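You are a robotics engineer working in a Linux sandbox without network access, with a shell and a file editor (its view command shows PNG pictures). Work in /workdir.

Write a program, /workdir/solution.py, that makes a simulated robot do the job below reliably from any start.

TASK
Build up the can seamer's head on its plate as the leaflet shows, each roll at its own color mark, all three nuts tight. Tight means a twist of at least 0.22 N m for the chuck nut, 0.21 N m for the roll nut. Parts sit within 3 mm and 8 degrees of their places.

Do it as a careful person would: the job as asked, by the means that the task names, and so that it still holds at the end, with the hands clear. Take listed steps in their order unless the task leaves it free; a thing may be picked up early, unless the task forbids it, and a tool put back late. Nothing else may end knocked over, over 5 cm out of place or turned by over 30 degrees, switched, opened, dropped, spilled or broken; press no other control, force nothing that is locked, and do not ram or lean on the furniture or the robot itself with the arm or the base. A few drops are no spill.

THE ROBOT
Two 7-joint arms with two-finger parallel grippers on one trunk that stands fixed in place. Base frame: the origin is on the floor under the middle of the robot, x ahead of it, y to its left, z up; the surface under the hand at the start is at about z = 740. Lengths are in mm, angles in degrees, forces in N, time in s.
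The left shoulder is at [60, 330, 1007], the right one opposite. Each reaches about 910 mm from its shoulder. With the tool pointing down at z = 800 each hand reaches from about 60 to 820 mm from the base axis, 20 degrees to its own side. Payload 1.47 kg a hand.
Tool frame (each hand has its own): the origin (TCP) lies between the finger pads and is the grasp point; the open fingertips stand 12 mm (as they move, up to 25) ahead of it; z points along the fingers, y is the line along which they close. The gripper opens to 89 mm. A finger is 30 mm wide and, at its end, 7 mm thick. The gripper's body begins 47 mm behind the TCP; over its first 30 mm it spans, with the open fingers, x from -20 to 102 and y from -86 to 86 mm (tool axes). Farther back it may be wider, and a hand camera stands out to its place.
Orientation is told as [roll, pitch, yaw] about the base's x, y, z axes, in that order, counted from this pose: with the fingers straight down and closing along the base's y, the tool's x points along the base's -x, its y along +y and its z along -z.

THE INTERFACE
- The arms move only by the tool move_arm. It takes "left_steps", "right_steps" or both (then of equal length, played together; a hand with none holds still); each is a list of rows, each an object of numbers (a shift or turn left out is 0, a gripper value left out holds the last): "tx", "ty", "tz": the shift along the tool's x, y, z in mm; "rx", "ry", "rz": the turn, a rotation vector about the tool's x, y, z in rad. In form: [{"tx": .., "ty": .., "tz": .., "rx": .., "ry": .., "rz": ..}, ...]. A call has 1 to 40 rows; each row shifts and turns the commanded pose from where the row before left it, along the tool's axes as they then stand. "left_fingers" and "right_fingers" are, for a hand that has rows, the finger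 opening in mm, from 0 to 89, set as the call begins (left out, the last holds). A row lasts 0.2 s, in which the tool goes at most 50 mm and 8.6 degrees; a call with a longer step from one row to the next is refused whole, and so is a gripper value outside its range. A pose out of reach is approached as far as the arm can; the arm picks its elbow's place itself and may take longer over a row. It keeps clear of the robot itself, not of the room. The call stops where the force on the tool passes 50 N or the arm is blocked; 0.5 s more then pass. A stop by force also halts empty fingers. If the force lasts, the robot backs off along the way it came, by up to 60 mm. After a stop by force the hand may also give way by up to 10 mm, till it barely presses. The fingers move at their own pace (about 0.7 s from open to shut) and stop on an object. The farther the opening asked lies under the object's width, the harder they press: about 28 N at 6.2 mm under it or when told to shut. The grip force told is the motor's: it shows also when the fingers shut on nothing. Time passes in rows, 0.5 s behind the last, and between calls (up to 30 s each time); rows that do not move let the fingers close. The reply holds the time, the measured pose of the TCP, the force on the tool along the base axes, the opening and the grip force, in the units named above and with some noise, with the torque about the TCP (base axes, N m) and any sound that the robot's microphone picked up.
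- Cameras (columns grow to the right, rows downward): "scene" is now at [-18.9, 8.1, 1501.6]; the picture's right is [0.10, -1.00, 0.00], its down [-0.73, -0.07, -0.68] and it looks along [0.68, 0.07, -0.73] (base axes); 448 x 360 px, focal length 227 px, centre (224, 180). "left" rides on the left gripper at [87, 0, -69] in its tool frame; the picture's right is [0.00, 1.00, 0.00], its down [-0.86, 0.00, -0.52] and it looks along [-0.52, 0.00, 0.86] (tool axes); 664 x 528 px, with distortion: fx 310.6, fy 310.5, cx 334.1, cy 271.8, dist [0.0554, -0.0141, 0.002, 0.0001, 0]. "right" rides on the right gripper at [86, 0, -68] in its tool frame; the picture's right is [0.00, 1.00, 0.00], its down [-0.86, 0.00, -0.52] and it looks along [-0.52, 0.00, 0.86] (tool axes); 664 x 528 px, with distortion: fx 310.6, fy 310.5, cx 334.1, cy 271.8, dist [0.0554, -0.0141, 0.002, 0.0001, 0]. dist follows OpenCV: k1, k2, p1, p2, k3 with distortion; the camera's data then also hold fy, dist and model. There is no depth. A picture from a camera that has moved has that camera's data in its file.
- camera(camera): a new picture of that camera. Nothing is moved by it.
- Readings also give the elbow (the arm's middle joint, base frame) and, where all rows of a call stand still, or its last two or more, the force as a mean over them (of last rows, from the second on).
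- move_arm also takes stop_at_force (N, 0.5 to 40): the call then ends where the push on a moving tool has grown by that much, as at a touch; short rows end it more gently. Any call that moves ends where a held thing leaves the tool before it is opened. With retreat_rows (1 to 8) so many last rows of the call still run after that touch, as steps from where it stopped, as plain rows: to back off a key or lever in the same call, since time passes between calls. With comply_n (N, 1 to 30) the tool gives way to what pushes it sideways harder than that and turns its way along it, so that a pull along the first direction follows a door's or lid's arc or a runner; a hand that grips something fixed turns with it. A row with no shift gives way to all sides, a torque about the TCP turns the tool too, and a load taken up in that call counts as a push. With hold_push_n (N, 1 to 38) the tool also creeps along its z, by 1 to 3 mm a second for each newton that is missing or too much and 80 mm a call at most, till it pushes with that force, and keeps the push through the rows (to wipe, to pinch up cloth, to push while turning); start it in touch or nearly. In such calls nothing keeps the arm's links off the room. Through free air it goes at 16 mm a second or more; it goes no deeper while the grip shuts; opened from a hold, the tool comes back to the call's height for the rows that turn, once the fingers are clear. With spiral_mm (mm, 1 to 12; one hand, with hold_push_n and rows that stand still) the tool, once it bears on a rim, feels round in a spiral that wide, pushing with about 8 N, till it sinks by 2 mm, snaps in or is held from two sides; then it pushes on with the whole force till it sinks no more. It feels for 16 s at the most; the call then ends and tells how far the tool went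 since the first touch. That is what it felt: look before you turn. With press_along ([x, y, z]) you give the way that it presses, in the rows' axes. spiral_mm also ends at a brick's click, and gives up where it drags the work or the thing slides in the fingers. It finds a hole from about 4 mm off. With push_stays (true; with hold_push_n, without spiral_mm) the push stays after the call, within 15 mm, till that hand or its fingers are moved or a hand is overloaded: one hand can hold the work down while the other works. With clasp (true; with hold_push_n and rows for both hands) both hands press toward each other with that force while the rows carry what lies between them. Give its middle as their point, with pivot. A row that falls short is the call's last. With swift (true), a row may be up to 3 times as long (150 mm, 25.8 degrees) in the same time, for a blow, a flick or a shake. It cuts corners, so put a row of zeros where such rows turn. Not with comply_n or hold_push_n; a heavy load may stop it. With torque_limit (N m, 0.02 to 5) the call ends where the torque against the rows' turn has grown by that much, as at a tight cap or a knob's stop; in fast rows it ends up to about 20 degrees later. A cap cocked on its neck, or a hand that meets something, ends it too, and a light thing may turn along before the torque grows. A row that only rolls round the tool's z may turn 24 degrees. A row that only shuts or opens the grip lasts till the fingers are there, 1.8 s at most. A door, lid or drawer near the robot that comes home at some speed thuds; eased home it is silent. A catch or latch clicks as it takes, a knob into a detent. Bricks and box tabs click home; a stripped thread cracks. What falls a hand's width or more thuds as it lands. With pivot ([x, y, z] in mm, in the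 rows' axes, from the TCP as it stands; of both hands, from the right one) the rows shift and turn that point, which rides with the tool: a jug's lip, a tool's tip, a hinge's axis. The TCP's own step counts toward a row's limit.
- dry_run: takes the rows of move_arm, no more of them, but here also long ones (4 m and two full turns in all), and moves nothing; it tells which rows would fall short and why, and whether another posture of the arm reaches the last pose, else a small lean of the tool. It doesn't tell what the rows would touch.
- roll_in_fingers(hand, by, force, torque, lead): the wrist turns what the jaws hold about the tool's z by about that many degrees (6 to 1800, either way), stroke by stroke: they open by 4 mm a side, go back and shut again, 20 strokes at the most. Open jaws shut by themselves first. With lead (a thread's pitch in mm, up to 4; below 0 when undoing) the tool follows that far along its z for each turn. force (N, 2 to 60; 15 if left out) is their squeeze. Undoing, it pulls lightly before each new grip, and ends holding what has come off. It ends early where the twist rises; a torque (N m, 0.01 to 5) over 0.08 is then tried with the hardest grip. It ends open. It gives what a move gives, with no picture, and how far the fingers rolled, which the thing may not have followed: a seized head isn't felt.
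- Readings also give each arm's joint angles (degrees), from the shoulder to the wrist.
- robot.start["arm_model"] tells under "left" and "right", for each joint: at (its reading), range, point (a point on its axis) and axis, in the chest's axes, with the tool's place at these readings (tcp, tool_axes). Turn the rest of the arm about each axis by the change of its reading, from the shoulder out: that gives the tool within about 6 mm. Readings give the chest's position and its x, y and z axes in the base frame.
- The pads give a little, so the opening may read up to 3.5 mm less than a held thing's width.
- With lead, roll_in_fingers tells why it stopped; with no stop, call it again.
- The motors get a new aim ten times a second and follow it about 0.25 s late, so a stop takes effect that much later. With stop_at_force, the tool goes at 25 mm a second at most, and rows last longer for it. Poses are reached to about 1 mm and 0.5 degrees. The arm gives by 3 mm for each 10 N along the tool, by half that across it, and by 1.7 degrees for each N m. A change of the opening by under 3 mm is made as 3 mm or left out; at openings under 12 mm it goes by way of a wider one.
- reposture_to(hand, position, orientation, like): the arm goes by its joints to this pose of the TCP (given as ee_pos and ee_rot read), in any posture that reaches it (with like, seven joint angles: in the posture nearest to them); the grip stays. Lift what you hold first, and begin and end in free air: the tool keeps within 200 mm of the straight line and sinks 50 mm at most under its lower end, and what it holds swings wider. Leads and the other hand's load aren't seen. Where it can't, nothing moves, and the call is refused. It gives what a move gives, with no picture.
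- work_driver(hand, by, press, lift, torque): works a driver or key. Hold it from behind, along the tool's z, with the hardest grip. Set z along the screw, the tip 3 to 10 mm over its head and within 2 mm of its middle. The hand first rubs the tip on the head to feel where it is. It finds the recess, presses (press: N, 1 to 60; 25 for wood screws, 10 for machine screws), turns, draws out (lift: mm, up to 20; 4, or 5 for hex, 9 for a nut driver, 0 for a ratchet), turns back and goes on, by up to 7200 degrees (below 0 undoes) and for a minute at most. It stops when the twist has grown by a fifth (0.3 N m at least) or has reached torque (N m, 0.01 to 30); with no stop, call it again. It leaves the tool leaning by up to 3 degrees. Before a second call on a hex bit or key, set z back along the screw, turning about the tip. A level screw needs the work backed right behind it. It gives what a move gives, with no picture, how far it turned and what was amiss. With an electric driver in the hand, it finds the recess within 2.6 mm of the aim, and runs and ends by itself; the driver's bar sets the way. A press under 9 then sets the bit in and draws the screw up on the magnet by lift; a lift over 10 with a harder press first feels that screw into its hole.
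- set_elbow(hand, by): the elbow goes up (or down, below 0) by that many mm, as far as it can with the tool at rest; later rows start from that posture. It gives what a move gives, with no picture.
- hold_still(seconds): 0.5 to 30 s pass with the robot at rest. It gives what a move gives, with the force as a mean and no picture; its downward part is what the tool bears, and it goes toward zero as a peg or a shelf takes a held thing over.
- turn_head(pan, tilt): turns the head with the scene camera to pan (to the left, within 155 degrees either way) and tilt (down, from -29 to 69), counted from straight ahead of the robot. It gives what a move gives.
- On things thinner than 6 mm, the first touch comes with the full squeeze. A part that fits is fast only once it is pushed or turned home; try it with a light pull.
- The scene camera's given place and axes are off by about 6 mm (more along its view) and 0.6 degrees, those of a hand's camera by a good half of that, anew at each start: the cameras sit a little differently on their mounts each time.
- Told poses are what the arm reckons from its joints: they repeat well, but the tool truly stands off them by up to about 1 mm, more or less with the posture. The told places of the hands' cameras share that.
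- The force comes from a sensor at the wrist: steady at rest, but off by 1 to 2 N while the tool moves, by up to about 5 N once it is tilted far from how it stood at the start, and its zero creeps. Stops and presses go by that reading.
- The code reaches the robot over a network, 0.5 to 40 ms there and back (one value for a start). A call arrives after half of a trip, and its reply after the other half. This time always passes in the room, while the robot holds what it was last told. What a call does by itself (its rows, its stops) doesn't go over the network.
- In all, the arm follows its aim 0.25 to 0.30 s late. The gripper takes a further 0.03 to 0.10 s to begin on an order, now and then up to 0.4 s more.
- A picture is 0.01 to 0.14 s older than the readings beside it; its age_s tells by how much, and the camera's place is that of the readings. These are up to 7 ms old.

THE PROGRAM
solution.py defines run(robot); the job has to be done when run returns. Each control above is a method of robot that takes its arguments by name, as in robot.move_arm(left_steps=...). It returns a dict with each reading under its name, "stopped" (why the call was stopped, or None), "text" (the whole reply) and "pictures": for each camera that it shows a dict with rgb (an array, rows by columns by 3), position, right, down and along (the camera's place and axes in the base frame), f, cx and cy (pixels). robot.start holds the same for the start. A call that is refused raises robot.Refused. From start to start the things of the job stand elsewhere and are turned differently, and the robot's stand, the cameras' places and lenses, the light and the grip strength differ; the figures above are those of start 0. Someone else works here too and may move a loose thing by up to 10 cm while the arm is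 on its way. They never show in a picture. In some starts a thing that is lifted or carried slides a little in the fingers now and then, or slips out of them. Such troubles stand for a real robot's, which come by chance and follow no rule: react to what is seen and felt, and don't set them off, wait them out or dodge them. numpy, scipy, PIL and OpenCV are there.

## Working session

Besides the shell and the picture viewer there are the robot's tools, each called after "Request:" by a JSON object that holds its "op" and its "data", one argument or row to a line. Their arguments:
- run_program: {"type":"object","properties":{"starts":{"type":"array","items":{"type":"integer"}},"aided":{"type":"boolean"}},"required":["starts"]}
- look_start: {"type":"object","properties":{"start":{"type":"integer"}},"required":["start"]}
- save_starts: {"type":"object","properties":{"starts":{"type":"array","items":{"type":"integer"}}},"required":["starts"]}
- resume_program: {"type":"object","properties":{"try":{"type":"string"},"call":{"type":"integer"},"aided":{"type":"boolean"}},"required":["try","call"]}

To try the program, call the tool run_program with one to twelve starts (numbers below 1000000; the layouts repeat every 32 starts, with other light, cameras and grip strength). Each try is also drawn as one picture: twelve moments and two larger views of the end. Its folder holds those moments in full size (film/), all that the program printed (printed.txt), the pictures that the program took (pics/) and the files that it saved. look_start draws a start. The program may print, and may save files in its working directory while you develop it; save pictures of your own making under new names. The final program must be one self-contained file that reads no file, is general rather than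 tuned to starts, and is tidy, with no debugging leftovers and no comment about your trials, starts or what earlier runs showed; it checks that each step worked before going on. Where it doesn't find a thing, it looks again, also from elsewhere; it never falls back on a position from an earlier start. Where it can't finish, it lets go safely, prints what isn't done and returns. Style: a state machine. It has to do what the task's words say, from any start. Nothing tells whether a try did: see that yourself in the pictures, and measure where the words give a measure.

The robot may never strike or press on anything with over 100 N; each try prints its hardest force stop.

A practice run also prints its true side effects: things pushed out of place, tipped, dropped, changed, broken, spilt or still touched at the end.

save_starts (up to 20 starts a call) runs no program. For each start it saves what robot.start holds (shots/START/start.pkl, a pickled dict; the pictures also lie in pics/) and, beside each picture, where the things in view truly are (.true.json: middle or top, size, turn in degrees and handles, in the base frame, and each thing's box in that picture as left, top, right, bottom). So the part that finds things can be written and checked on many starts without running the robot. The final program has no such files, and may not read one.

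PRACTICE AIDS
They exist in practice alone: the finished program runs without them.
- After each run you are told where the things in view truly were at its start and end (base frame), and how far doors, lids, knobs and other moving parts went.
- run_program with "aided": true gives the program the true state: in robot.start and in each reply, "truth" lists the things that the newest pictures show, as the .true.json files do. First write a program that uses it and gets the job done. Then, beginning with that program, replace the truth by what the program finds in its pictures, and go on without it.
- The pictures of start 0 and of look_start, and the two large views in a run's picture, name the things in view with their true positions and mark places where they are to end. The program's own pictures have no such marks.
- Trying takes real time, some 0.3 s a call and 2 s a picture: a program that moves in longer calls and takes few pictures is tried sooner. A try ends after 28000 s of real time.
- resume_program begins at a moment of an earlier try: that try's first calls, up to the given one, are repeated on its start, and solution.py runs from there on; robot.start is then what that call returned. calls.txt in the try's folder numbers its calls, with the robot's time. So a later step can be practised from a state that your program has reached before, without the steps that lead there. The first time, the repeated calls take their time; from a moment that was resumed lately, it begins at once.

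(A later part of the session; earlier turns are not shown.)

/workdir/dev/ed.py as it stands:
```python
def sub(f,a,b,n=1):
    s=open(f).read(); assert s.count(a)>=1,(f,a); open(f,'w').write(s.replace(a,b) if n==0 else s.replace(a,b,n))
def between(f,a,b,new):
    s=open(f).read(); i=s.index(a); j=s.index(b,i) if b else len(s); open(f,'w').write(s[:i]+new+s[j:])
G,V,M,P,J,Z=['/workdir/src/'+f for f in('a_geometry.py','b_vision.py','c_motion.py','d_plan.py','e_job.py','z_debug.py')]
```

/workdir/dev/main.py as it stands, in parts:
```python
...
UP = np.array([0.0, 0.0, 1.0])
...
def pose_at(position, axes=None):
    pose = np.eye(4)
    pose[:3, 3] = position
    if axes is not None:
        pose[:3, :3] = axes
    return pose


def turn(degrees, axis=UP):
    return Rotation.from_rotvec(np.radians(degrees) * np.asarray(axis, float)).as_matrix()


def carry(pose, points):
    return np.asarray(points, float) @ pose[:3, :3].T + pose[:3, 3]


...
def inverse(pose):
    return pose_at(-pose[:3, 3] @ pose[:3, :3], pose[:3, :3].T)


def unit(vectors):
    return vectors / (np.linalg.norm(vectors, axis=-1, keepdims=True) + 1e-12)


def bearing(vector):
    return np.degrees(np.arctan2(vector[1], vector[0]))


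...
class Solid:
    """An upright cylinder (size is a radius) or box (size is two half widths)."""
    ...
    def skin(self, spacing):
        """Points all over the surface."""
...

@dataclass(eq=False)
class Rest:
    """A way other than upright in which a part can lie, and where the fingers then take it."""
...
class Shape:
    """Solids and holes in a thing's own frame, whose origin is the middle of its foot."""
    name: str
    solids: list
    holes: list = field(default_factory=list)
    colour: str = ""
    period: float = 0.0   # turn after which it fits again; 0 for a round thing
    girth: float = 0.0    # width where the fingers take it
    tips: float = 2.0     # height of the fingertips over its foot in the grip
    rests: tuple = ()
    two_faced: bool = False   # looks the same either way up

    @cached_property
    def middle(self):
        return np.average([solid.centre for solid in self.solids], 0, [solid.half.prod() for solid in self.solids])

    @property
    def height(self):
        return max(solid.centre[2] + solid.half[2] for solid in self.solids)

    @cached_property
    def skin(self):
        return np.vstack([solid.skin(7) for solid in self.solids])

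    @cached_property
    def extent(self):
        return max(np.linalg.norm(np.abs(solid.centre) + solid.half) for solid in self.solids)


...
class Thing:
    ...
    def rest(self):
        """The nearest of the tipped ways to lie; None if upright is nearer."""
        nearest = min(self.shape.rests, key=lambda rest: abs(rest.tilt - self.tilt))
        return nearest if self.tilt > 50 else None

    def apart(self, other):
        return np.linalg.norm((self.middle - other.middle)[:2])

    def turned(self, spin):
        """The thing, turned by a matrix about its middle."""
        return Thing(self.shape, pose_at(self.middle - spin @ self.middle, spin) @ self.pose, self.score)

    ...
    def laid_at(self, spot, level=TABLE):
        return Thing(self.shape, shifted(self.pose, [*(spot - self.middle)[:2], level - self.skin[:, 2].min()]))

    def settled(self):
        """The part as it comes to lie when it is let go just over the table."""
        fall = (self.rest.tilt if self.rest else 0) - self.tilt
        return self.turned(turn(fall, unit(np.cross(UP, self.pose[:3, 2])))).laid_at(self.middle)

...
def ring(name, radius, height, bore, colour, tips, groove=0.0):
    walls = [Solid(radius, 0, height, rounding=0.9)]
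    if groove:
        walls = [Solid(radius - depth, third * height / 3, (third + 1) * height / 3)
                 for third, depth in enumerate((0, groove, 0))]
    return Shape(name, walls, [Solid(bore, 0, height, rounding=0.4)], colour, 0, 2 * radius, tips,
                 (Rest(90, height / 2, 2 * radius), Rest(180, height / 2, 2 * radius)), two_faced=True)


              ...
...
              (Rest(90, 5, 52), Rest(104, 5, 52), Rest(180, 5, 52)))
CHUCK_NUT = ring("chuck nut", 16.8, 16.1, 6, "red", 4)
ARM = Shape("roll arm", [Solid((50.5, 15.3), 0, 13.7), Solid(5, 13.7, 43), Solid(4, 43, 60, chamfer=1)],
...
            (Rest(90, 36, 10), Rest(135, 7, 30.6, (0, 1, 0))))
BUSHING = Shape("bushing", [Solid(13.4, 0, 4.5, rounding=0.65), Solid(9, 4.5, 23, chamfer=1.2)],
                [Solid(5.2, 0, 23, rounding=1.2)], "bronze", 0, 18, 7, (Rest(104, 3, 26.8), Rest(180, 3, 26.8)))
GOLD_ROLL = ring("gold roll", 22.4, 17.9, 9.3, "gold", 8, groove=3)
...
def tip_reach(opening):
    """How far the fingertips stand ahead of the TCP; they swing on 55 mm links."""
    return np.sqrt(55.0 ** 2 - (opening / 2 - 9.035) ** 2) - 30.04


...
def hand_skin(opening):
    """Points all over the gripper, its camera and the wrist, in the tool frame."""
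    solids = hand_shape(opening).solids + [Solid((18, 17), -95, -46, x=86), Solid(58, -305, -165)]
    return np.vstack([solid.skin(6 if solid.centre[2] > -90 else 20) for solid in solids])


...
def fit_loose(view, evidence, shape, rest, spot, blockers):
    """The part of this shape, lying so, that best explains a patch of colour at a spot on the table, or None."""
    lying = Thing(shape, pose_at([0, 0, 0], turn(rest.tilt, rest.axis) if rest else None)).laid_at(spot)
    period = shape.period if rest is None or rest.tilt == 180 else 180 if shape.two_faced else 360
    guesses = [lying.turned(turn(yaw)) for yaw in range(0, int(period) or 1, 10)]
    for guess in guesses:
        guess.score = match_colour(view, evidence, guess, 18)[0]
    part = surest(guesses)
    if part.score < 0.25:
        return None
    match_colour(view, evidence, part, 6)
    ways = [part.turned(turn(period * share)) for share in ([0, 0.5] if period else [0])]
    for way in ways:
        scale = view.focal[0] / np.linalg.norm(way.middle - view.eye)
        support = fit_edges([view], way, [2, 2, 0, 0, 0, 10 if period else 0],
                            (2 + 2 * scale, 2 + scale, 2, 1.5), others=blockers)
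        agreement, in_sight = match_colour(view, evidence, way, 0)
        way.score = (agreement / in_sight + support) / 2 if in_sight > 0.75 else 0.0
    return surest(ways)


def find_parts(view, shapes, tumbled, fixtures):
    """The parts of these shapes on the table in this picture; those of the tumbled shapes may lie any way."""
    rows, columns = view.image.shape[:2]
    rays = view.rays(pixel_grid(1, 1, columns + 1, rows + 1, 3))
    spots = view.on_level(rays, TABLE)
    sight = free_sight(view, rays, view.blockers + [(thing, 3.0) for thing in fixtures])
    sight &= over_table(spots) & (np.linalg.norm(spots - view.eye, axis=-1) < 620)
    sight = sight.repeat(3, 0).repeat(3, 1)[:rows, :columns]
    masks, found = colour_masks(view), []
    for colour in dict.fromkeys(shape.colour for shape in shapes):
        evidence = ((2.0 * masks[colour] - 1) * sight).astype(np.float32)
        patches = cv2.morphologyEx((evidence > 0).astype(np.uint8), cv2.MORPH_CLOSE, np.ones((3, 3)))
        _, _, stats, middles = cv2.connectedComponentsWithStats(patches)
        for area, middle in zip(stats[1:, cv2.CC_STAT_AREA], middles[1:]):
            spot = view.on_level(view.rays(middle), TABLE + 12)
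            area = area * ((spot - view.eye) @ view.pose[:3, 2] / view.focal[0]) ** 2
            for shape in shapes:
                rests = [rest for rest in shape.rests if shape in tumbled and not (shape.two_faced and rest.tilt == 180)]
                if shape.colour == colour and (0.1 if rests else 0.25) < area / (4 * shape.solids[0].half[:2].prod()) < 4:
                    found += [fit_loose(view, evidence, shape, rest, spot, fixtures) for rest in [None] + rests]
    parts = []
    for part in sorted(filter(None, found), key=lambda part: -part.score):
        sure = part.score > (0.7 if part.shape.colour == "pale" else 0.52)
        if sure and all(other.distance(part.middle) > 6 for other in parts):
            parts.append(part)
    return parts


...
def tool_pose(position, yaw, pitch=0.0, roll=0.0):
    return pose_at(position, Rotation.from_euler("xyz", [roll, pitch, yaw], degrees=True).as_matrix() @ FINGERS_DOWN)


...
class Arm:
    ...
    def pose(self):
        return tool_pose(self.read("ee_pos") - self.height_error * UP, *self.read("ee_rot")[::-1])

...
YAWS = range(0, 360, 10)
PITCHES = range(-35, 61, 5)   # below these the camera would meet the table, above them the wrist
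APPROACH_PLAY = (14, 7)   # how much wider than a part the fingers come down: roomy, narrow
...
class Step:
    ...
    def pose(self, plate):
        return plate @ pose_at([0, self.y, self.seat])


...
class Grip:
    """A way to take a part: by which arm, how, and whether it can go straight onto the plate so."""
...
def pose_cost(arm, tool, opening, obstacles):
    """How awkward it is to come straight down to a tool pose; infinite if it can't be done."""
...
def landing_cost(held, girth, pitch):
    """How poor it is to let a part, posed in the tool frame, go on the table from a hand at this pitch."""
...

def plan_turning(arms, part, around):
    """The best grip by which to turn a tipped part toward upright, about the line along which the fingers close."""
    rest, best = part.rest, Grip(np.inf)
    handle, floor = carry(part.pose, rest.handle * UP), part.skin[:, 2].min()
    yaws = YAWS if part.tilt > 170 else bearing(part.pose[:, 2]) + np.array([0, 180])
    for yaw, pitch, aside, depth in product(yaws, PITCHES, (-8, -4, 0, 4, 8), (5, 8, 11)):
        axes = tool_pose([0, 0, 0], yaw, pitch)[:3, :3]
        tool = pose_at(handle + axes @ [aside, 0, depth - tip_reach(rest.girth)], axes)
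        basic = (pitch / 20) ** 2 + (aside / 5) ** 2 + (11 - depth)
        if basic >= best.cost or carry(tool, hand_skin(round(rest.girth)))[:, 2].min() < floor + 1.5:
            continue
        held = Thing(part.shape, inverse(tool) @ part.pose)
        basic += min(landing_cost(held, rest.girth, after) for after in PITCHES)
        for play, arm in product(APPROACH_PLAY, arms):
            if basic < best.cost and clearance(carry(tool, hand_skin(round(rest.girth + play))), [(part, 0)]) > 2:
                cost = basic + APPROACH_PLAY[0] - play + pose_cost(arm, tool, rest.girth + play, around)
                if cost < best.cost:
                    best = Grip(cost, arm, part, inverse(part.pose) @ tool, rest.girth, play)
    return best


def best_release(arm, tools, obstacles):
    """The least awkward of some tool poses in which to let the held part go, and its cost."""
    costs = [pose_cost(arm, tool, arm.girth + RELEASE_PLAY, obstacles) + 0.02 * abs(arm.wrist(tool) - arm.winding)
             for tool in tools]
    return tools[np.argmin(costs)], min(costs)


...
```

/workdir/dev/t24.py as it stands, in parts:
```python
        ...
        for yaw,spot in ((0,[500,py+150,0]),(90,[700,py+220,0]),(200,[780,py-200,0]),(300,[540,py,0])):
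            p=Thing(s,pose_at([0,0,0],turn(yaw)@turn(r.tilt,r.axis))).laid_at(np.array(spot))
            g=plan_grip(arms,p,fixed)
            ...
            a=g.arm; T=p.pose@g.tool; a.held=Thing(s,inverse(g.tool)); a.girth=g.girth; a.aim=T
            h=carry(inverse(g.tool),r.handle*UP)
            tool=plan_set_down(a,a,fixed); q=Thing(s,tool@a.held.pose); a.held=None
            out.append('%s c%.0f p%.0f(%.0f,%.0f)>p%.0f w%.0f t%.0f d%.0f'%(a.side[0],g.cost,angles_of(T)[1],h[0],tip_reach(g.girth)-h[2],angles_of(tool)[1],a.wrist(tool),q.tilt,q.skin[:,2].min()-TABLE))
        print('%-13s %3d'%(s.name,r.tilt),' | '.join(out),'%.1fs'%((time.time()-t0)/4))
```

```bash
cd /workdir/dev; python - <<'E'
from ed import *
between(G,'@dataclass(eq=False)\nclass Rest:','@dataclass(eq=False)\nclass Shape:','')
between(G,'    girth: float = 0.0    # width','    @cached_property\n    def middle','''    girth: float = 0.0    # width where the fingers take it when it stands upright
    tips: float = 2.0     # height of the fingertips over its foot in that grip
    rests: tuple = ()     # tilts about its x axis, other than upright, at which it can lie
    handle: Solid = None  # where the fingers take it then
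    two_faced: bool = False   # looks the same either way up

''')
between(G,'''        """The nearest of the tipped ways''','    def apart','''        """The tilt at which it comes to lie."""
        return min((0, *self.shape.rests), key=lambda rest: abs(rest - self.tilt))

''')
sub(G,'''        fall = (self.rest.tilt if self.rest else 0) - self.tilt
        return self.turned(turn(fall, unit(np.cross(UP, self.pose[:3, 2])))).laid_at(self.middle)''','''        return self.turned(turn(self.rest - self.tilt, unit(np.cross(UP, self.pose[:3, 2])))).laid_at(self.middle)''')
sub(G,'(Rest(90, height / 2, 2 * radius), Rest(180, height / 2, 2 * radius)), two_faced=True)','(90, 180), Solid(radius, 0, height), two_faced=True)')
sub(G,'''1.5,
              (Rest(90, 5, 52), Rest(104, 5, 52), Rest(180, 5, 52)))''','1.5, (90, 104, 180), Solid(26, 0, 8.5))')
sub(G,'''17,
            (Rest(90, 36, 10), Rest(135, 7, 30.6, (0, 1, 0))))''','17, (90,), Solid(5, 28, 43))')
sub(G,'(Rest(104, 3, 26.8), Rest(180, 3, 26.8)))','(104, 180), Solid(13.4, 0, 4.5))')
sub(V,'''turn(rest.tilt, rest.axis) if rest else None)).laid_at(spot)
    period = shape.period if rest is None or rest.tilt == 180 else''','''turn(rest, [1, 0, 0]))).laid_at(spot)
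    period = shape.period if rest % 180 == 0 else''')
sub(V,'rest.tilt == 180)]','rest == 180)]'); sub(V,'[None] + rests','[0] + rests')
between(P,'def plan_turning(','def best_release(','''def turning_grips(part):
    """Grips across a tipped part's handle, as cost and tool pose, the best first."""
    handle, grips = part.shape.handle, []
    girth, floor = round(2 * handle.half[0]), part.skin[:, 2].min()
    line = carry(part.pose, handle.centre + np.linspace(-1, 1, 15)[:, None] * handle.half[2] * UP)
    for facing, pitch, aside, depth in product((0, 180), PITCHES, range(-10, 11, 2), (3, 5, 8, 11)):
        axes = tool_pose([0, 0, 0], bearing(part.pose[:, 2]) + facing, pitch)[:3, :3]
        tool = pose_at(line.mean(0) + axes @ [aside, 0, depth - tip_reach(girth)], axes)
        local = carry(inverse(tool), line)
        on_pads = np.mean((np.abs(local[:, 0]) < 14) & (local[:, 2] < tip_reach(girth) - 1))
        if on_pads > 0.6 and carry(tool, hand_skin(girth))[:, 2].min() > floor + 1.5:
            held = Thing(part.shape, inverse(tool) @ part.pose)
            landing = min(landing_cost(held, girth, after) for after in PITCHES)
            grips.append((landing + (pitch / 20) ** 2 + (aside / 5) ** 2 + (11 - depth) / 2 + 20 * (1 - on_pads), tool))
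    return sorted(grips, key=lambda grip: grip[0])


def plan_turning(arms, part, around):
    """The best grip by which to turn a tipped part toward upright, about the line along which the fingers close."""
    girth, best = 2 * part.shape.handle.half[0], Grip(np.inf)
    spins = YAWS[::2] if part.rest == 180 else (0, -12, 12, -24, 24, -36, 36)
    for (basic, level), spin, play, arm in product(turning_grips(part), spins, APPROACH_PLAY, arms):
        basic += APPROACH_PLAY[0] - play + (0 if part.rest == 180 else abs(spin) / 2)
        if basic < best.cost:
            grip = pose_at([0, 0, 0], turn(spin)) @ inverse(part.pose) @ level
            cost = basic + pose_cost(arm, part.pose @ grip, girth + play, around + [(part, 0.0)])
            if cost < best.cost:
                best = Grip(cost, arm, part, grip, girth, play)
    return best


''')
E
sed -i 's/turn(r.tilt,r.axis)/turn(r,[1,0,0])/; s/r.handle\*UP/s.handle.centre/; s/s.name,r.tilt/s.name,r/; s/p%.0f(%.0f,%.0f)>/p%.0f r%.0f(%.0f,%.0f)>/; s/angles_of(T)\[1\],/angles_of(T)[1],angles_of(T)[2],/' t24.py; python t24.py
```

```text
chuck spacer   90 r c16 p45 r0(0,8)>p-35 w61 t10 d5 | l c21 p-10 r0(-0,11)>p60 w-1 t20 d5 | l c36 p34 r-15(-2,5)>p-35 w-61 t20 d2 | r c16 p45 r0(0,8)>p-35 w-59 t10 d5 4.7s
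chuck spacer  180 l c76 p-35 r0(8,5)>p50 w-108 t95 d4 | l c76 p-35 r0(8,5)>p50 w-108 t95 d4 | r c77 p50 r-0(-10,5)>p-35 w-59 t95 d2 | l c77 p50 r0(-10,5)>p-35 w-61 t95 d2 4.2s
seaming chuck  90 r c17 p40 r-0(4,8)>p-35 w61 t15 d6 | l c21 p-10 r0(-4,11)>p60 w-1 t20 d5 | r c38 p-23 r26(-2,3)>p50 w81 t15 d4 | r c18 p40 r0(6,8)>p-35 w-59 t15 d5 7.9s
seaming chuck 104 r c21 p50 r0(4,11)>p-35 w61 t19 d7 | l c31 p-10 r0(0,11)>p60 w-1 t34 d3 | l c37 p-34 r14(-4,3)>p55 w-108 t14 d3 | r c21 p55 r0(4,8)>p-35 w-59 t14 d6 8.1s
seaming chuck 180 l c68 p-35 r0(4,5)>p50 w-61 t95 d2 | l c68 p-35 r0(4,5)>p50 w-108 t95 d2 | r c68 p50 r-0(-10,11)>p-35 w-59 t95 d2 | l c68 p50 r0(-10,11)>p-35 w59 t95 d1 7.4s
chuck nut      90 r c17 p50 r0(-2,8)>p-25 w46 t15 d4 | l c22 p-10 r0(-2,11)>p60 w-1 t20 d5 | l c36 p34 r-15(-4,5)>p-35 w-61 t20 d4 | r c17 p50 r0(-2,8)>p-25 w-45 t15 d4 4.7s
chuck nut     180 l c78 p55 r0(-10,3)>p-30 w-55 t95 d2 | l c78 p55 r0(-10,3)>p-30 w-55 t95 d2 | l c78 p55 r0(-10,3)>p-30 w-55 t95 d1 | l c78 p55 r0(-10,3)>p-30 w-55 t95 d2 1.8s
roll arm       90 l c18 p-30 r-0(-2,5)>p50 w-75 t10 d2 | l c25 p-5 r0(-2,11)>p60 w-0 t25 d2 | l c21 p50 r0(-2,5)>p-35 w-60 t5 d2 | r c19 p60 r0(-4,8)>p-25 w-45 t5 d2 4.7s
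bushing       104 l c26 p-25 r0(-6,3)>p60 w-81 t19 d4 | l c35 p-10 r0(-6,8)>p60 w-1 t34 d4 | l c47 p44 r-16(-8,3)>p-30 w-55 t29 d7 | r c27 p50 r-0(-2,3)>p-35 w-59 t19 d7 4.9s
bushing       180 l c66 p50 r0(2,8)>p-35 w-61 t95 d2 | l c66 p50 r0(2,8)>p-35 w59 t95 d2 | l c66 p50 r0(2,8)>p-35 w59 t95 d2 | l c66 p50 r0(2,8)>p-35 w-61 t95 d2 13.0s
gold roll      90 r c15 p40 r-0(2,11)>p-35 w61 t15 d5 | l c20 p-10 r0(-0,11)>p60 w-1 t20 d5 | l c38 p39 r-16(-4,3)>p-35 w-61 t15 d2 | r c15 p40 r0(2,11)>p-35 w-59 t15 d5 5.4s
gold roll     180 l c75 p50 r0(-10,5)>p-35 w-61 t95 d2 | l c75 p50 r0(-10,5)>p-35 w59 t95 d2 | r c75 p50 r-0(-10,5)>p-35 w-59 t95 d2 | l c75 p50 r0(-10,5)>p-35 w59 t95 d2 1.6s
thrust collar  90 l c21 p-25 r-0(-6,3)>p55 w-78 t10 d4 | l c26 p-5 r0(-6,8)>p60 w-1 t25 d4 | l c38 p44 r-17(-8,3)>p-25 w-52 t20 d6 | r c21 p55 r0(-4,5)>p-20 w-30 t15 d5 5.1s
thrust collar 180 NONE | NONE | NONE | NONE 0.1s
roll nut       90 l c19 p-25 r-0(-2,5)>p50 w-78 t15 d5 | l c24 p-10 r0(-2,8)>p60 w-1 t20 d6 | l c38 p39 r-16(-8,3)>p-30 w-55 t20 d5 | r c20 p35 r-0(-2,5)>p-35 w-59 t20 d4 4.6s
roll nut      180 l c84 p-35 r0(10,3)>p50 w-108 t95 d9 | l c84 p-35 r0(10,3)>p50 w-108 t95 d9 | r c111 p35 r-0(-10,3)>p-35 w-59 t110 d3 | r c85 p-35 r-0(10,3)>p50 w106 t95 d8 3.2s
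```

```bash
cd /workdir; ls; ls dev src; wc -l src/*; cat dev/build.sh; cat dev/inject.py; ls runs | tail -30
```

```text
dev
montage.py
pics
runs
shots
solution.py
src
start0
dev:
base.py
build.sh
cal.pkl
cal2.pkl
crops.py
ed.py
fitparts.py
fitplate.py
geo.py
hand.py
inject.py
lib.py
main.py
off.py
plate.pkl
show.sh
t1.py
t2.py
t20.py
t21.py
t22.py
t23.py
t24.py
t3.py
t4.py
t5.py
t6.py
t7.py
t8.py
t9.py
tile.py
top.py
tri.py
where.py

src:
a_geometry.py
b_vision.py
c_motion.py
d_plan.py
e_job.py
z_debug.py
  298 src/a_geometry.py
  327 src/b_vision.py
  206 src/c_motion.py
  175 src/d_plan.py
  460 src/e_job.py
   61 src/z_debug.py
 1527 total
#!/bin/sh
cd /workdir
if [ "$1" = final ]; then cat src/[a-y]_*.py > solution.py; else cat src/[a-z]_*.py > solution.py; fi
python -c "import ast;ast.parse(open('/workdir/solution.py').read())" && wc -l solution.py

# ---- practice only: drops made on purpose, to try the recovery
import random as _rn
_pick=Job.pick; _hit=set(); _R=_rn.Random()
def _inj(self):
    nxt=_pick(self); arm=self.arm; k=len(self.done)
    if k in _hit or _R.random()>INJECT_P or self.grip.part.rest: return nxt
    _hit.add(k); tool=plan_set_down(arm,arm,self.obstacles())
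    if tool is None: return nxt
    _log('INJECT',arm.held.shape.name)
    arm.travel(arm.at_level(arm.facing(tool[:3,3],_R.uniform(-30,30),_R.uniform(*INJECT_PITCH)),TRAVEL_LEVEL))
    arm.glide(shifted(arm.aim,-_R.uniform(20,50)*UP))
    held=arm.held; arm.held=None; arm.set_fingers(arm.girth+25); arm.set_fingers(0); arm.held=held
    raise Dropped('injected')
Job.pick=_inj
007_start2
007_start4
007_start6
007_start7
007_start8
008_start0
009_start1
009_start2
010_start1
010_start2
011_start0
011_start3
011_start4
011_start5
011_start6
011_start7
012_start10
012_start11
012_start12
012_start13
012_start14
012_start15
012_start33
012_start34
012_start35
012_start6
012_start8
012_start9
013_start34
014_start33
```

```bash
cd /workdir; cat src/a_geometry.py
```

```text
"""Builds up the can seamer's head on its plate, in the leaflet's order.

Lengths are in mm, angles in degrees, forces in N; a pose is a 4 x 4 matrix.
"""
from dataclasses import dataclass, field
from enum import Enum, auto
from functools import cached_property, lru_cache
from itertools import product

import cv2
import numpy as np
from scipy.ndimage import gaussian_filter1d
from scipy.spatial.transform import Rotation

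TABLE = 740.0
PLATE_TOP = TABLE + 44.0
UP = np.array([0.0, 0.0, 1.0])


# ------------------------------------------------------------------ geometry

def pose_at(position, axes=None):
    pose = np.eye(4)
    pose[:3, 3] = position
    if axes is not None:
        pose[:3, :3] = axes
    return pose


def turn(degrees, axis=UP):
    return Rotation.from_rotvec(np.radians(degrees) * np.asarray(axis, float)).as_matrix()


def carry(pose, points):
    return np.asarray(points, float) @ pose[:3, :3].T + pose[:3, 3]


def shifted(pose, shift):
    return pose_at(pose[:3, 3] + shift, pose[:3, :3])


def inverse(pose):
    return pose_at(-pose[:3, 3] @ pose[:3, :3], pose[:3, :3].T)


def unit(vectors):
    return vectors / (np.linalg.norm(vectors, axis=-1, keepdims=True) + 1e-12)


def bearing(vector):
    return np.degrees(np.arctan2(vector[1], vector[0]))


def wrapped(angle, period=360.0):
    return (angle + period / 2) % period - period / 2


def angle_between(a, b):
    return np.degrees(np.arccos(np.clip(unit(a) @ unit(b), -1, 1)))


def gap(a, b):
    """Level distance between the origins of two poses."""
    return np.linalg.norm(a[:2, 3] - b[:2, 3])


class Solid:
    """An upright cylinder (size is a radius) or box (size is two half widths)."""

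    def __init__(self, size, low, high, x=0.0, y=0.0, rounding=0.8, chamfer=0.0):
        self.is_round = np.isscalar(size)
        self.half = np.array([*np.broadcast_to(size, 2), (high - low) / 2], float)
        self.centre = np.array([x, y, (low + high) / 2], float)
        self.rounding, self.chamfer = rounding, chamfer

    def distance(self, points):
        offset = points - self.centre
        beyond = np.abs(offset) - self.half
        if self.is_round:
            radial = np.hypot(offset[..., 0], offset[..., 1]) - self.half[0]
            beyond = np.stack([radial, beyond[..., 2]], -1)
        return np.linalg.norm(np.maximum(beyond, 0), axis=-1) + np.minimum(beyond.max(-1), 0)

    def entry(self, eye, rays, grow):
        """How far along each ray the solid begins; infinite for a miss."""
        start, half = eye - self.centre, self.half + grow
        near, far = 0.0, np.inf
        for k in [2] if self.is_round else range(3):
            step = 1 / (rays[..., k] + 1e-12)
            middle, spread = -start[k] * step, half[k] * np.abs(step)
            near, far = np.maximum(near, middle - spread), np.minimum(far, middle + spread)
        if self.is_round:
            level = rays[..., 0] ** 2 + rays[..., 1] ** 2 + 1e-12
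            middle = -(rays[..., :2] @ start[:2]) / level
            spread = np.sqrt(np.maximum(middle ** 2 - (start[:2] @ start[:2] - half[0] ** 2) / level, 0))
            near, far = np.maximum(near, middle - spread), np.minimum(far, middle + spread)
        return np.where(near < far, near, np.inf)

    def rim(self, height, spacing, inset=0.0):
        """Points round the solid at a height over its centre, and the wall's normals there."""
        half = self.half - inset
        if self.is_round:
            angles = np.linspace(0, 2 * np.pi, max(10, int(2 * np.pi * half[0] / spacing)), endpoint=False)
            normals = np.c_[np.cos(angles), np.sin(angles), 0 * angles]
            points = normals * half[0]
        else:
            points, normals = [], []
            for across, along in ((0, 1), (1, 0)):
                count = max(3, int(2 * half[along] / spacing))
                steps = np.linspace(-half[along], half[along], count + 2)[1:-1, None] * np.eye(3)[along]
                for normal in (np.eye(3)[across], -np.eye(3)[across]):
                    points.append(steps + normal * half[across])
                    normals.append(np.tile(normal, (count, 1)))
            points, normals = np.vstack(points), np.vstack(normals)
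        return points + self.centre + height * UP, normals

    def edges(self, eye, spacing, hollow=False):
        """The edges that face the eye: their corners, where they seem to lie, and their directions."""
        top, slope = self.half[2], self.chamfer
        points, wall = self.rim(top, spacing, slope)
        facing = -1 if hollow else 1
        groups = [(points, facing * wall, UP + 0 * wall)]
        points, wall = self.rim(-top, spacing)
        groups.append((points, facing * wall, -UP + 0 * wall))
        if slope:
            points, wall = self.rim(top - slope, spacing)
            groups.append((points, wall, unit(wall + UP)))
        found = []
        for points, one, other in groups:
            sight = unit(eye - points)
            a, b = (one * sight).sum(1, keepdims=True), (other * sight).sum(1, keepdims=True)
            bulge = unit(np.where(a * b < 0, np.abs(b) * one + np.abs(a) * other, one + other))
            seeming = points + (0 if slope else self.rounding) * (bulge - one - other)
            found.append(np.stack([points, seeming, unit(np.cross(one, other))], 1)[np.maximum(a, b)[:, 0] > 0])
        if self.is_round and not hollow:
            sight = (eye - self.centre) * [1, 1, 0]
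            aside = np.degrees(np.arccos(min(1.0, self.half[0] / (np.linalg.norm(sight) + 1e-9))))
            heights = np.arange(1.5 - top, top - 1 - slope, spacing)[:, None] * UP
            for side in (aside, -aside):
                points = self.centre + turn(side) @ unit(sight) * self.half[0] + heights
                found.append(np.stack([points, points, UP + 0 * points], 1))
        return np.vstack(found)

    def skin(self, spacing):
        """Points all over the surface."""
        steps = [np.linspace(-h, h, int(np.ceil(2 * h / spacing)) + 1) for h in self.half]
        if self.is_round:
            return np.vstack([self.rim(height, spacing)[0] for height in steps[2]])
        points = np.stack(np.meshgrid(*steps), -1).reshape(-1, 3)
        return points[np.isclose(np.abs(points), self.half).any(1)] + self.centre


@dataclass(eq=False)
class Shape:
    """Solids and holes in a thing's own frame, whose origin is the middle of its foot."""
    name: str
    solids: list
    holes: list = field(default_factory=list)
    colour: str = ""
    period: float = 0.0   # turn after which it fits again; 0 for a round thing
    girth: float = 0.0    # width where the fingers take it when it stands upright
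    tips: float = 2.0     # height of the fingertips over its foot in that grip
    rests: tuple = ()     # tilts about its x axis, other than upright, at which it can lie
    handle: Solid = None  # where the fingers take it then
    two_faced: bool = False   # looks the same either way up

    @cached_property
    def middle(self):
        return np.average([solid.centre for solid in self.solids], 0, [solid.half.prod() for solid in self.solids])

    @property
    def height(self):
        return max(solid.centre[2] + solid.half[2] for solid in self.solids)

    @cached_property
    def skin(self):
        return np.vstack([solid.skin(7) for solid in self.solids])

    @cached_property
    def extent(self):
        return max(np.linalg.norm(np.abs(solid.centre) + solid.half) for solid in self.solids)


@dataclass(eq=False)
class Thing:
    shape: Shape
    pose: np.ndarray
    score: float = 0.0

    @property
    def skin(self):
        return carry(self.pose, self.shape.skin)

    @property
    def middle(self):
        return carry(self.pose, self.shape.middle)

    @property
    def tilt(self):
        return angle_between(self.pose[:3, 2], UP)

    @property
    def rest(self):
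        """The tilt at which it comes to lie."""
        return min((0, *self.shape.rests), key=lambda rest: abs(rest - self.tilt))

    def apart(self, other):
        return np.linalg.norm((self.middle - other.middle)[:2])

    def turned(self, spin):
        """The thing, turned by a matrix about its middle."""
        return Thing(self.shape, pose_at(self.middle - spin @ self.middle, spin) @ self.pose, self.score)

    def flipped(self):
        return self.turned(turn(180, self.pose[:3, 0]))

    def laid_at(self, spot, level=TABLE):
        return Thing(self.shape, shifted(self.pose, [*(spot - self.middle)[:2], level - self.skin[:, 2].min()]))

    def settled(self):
        """The part as it comes to lie when it is let go just over the table."""
        return self.turned(turn(self.rest - self.tilt, unit(np.cross(UP, self.pose[:3, 2])))).laid_at(self.middle)

    def distance(self, points):
        local = carry(inverse(self.pose), points)
        return np.min([solid.distance(local) for solid in self.shape.solids], 0)

    def entry(self, eye, rays, grow=0.0):
        eye, rays = carry(inverse(self.pose), eye), rays @ self.pose[:3, :3]
        return np.min([solid.entry(eye, rays, grow) for solid in self.shape.solids], 0)

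    def edges(self, eye, spacing, blockers):
        """Points and directions, in its own frame, of the edges that the eye can see."""
        local = carry(inverse(self.pose), eye)
        edges = np.vstack([solid.edges(local, spacing) for solid in self.shape.solids]
                          + [hole.edges(local, spacing, True) for hole in self.shape.holes])
        rays = carry(self.pose, edges[:, 0]) - eye
        seen = self.entry(eye, rays, -0.15) > 1
        for blocker, margin in blockers:
            seen &= blocker.entry(eye, rays, margin) > 1
        return edges[seen, 1], edges[seen, 2]


def ring(name, radius, height, bore, colour, tips, groove=0.0):
    walls = [Solid(radius, 0, height, rounding=0.9)]
    if groove:
        walls = [Solid(radius - depth, third * height / 3, (third + 1) * height / 3)
                 for third, depth in enumerate((0, groove, 0))]
    return Shape(name, walls, [Solid(bore, 0, height, rounding=0.4)], colour, 0, 2 * radius, tips,
                 (90, 180), Solid(radius, 0, height), two_faced=True)


SPACER = ring("chuck spacer", 18, 19.5, 12.4, "black", 3)
CHUCK = Shape("seaming chuck", [Solid(26, 0, 8.5, rounding=0.1), Solid(24, 8.5, 16.7, rounding=1.5)],
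              [Solid((8.5, 8.5), 0, 16.7, rounding=0)], "pale", 90, 52, 1.5, (90, 104, 180), Solid(26, 0, 8.5))
CHUCK_NUT = ring("chuck nut", 16.8, 16.1, 6, "red", 4)
ARM = Shape("roll arm", [Solid((50.5, 15.3), 0, 13.7), Solid(5, 13.7, 43), Solid(4, 43, 60, chamfer=1)],
            [Solid(7.3, 0, 13.7, x=-36), Solid(4.3, 0, 13.7, x=36)], "pale", 360, 10, 17, (90,), Solid(5, 28, 43))
BUSHING = Shape("bushing", [Solid(13.4, 0, 4.5, rounding=0.65), Solid(9, 4.5, 23, chamfer=1.2)],
                [Solid(5.2, 0, 23, rounding=1.2)], "bronze", 0, 18, 7, (104, 180), Solid(13.4, 0, 4.5))
GOLD_ROLL = ring("gold roll", 22.4, 17.9, 9.3, "gold", 8, groove=3)
BLUE_ROLL = ring("blue roll", 22.4, 17.9, 9.3, "blue", 8, groove=3)
COLLAR = ring("thrust collar", 13.5, 8.2, 5.5, "pale", 1.5)
ROLL_NUT = ring("roll nut", 13.8, 13.9, 4.3, "black", 3.5)
PARTS = (SPACER, CHUCK, CHUCK_NUT, ARM, BUSHING, GOLD_ROLL, BLUE_ROLL, COLLAR, ROLL_NUT)

STUD_Y = 58.0
PLATE = Shape("plate", [Solid((60, 95), -12, 0, rounding=2), Solid(11.5, 0, 17.5, chamfer=1),
                        Solid((8, 8), 17.5, 35.4, chamfer=2), Solid(5, 35.4, 55, chamfer=1.2)]
              + [Solid(radius, 0, height, x, y, chamfer=1.6)
                 for x, radius, height in ((-36, 7, 24), (36, 4, 18.5)) for y in (STUD_Y, -STUD_Y)])
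PEDESTAL = Shape("pedestal", [Solid((54, 88), TABLE - PLATE_TOP, -12)])
LEAFLET = Shape("leaflet", [Solid((90, 210), 0, 297, x=90)])
LEAFLET_LEAN = 27.0


def tip_reach(opening):
    """How far the fingertips stand ahead of the TCP; they swing on 55 mm links."""
    return np.sqrt(55.0 ** 2 - (opening / 2 - 9.035) ** 2) - 30.04


@lru_cache(maxsize=None)
def hand_shape(opening):
    """The gripper in its tool frame, without the camera."""
    tip, inner = tip_reach(opening), opening / 2
    solids = [Solid((30, 52), -62, -46), Solid((37, 58), -165, -62), Solid((10, 25), -118, -68, x=-46)]
    for side in (1, -1):
        for width, near, far, start, end in ((15, 0, 7, 0, 7), (15, 0, 14, 7, 37), (10, 0, 20, 37, 50),
                                             (10, 2, 34, 50, 62), (10, 2, 49, 62, 95)):
            solids.append(Solid((width, (far - near) / 2), tip - end, tip - start, y=side * (inner + (near + far) / 2)))
    return Shape("hand", solids)


@lru_cache(maxsize=None)
def hand_skin(opening):
    """Points all over the gripper, its camera and the wrist, in the tool frame."""
    solids = hand_shape(opening).solids + [Solid((18, 17), -95, -46, x=86), Solid(58, -305, -165)]
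    return np.vstack([solid.skin(6 if solid.centre[2] > -90 else 20) for solid in solids])
```

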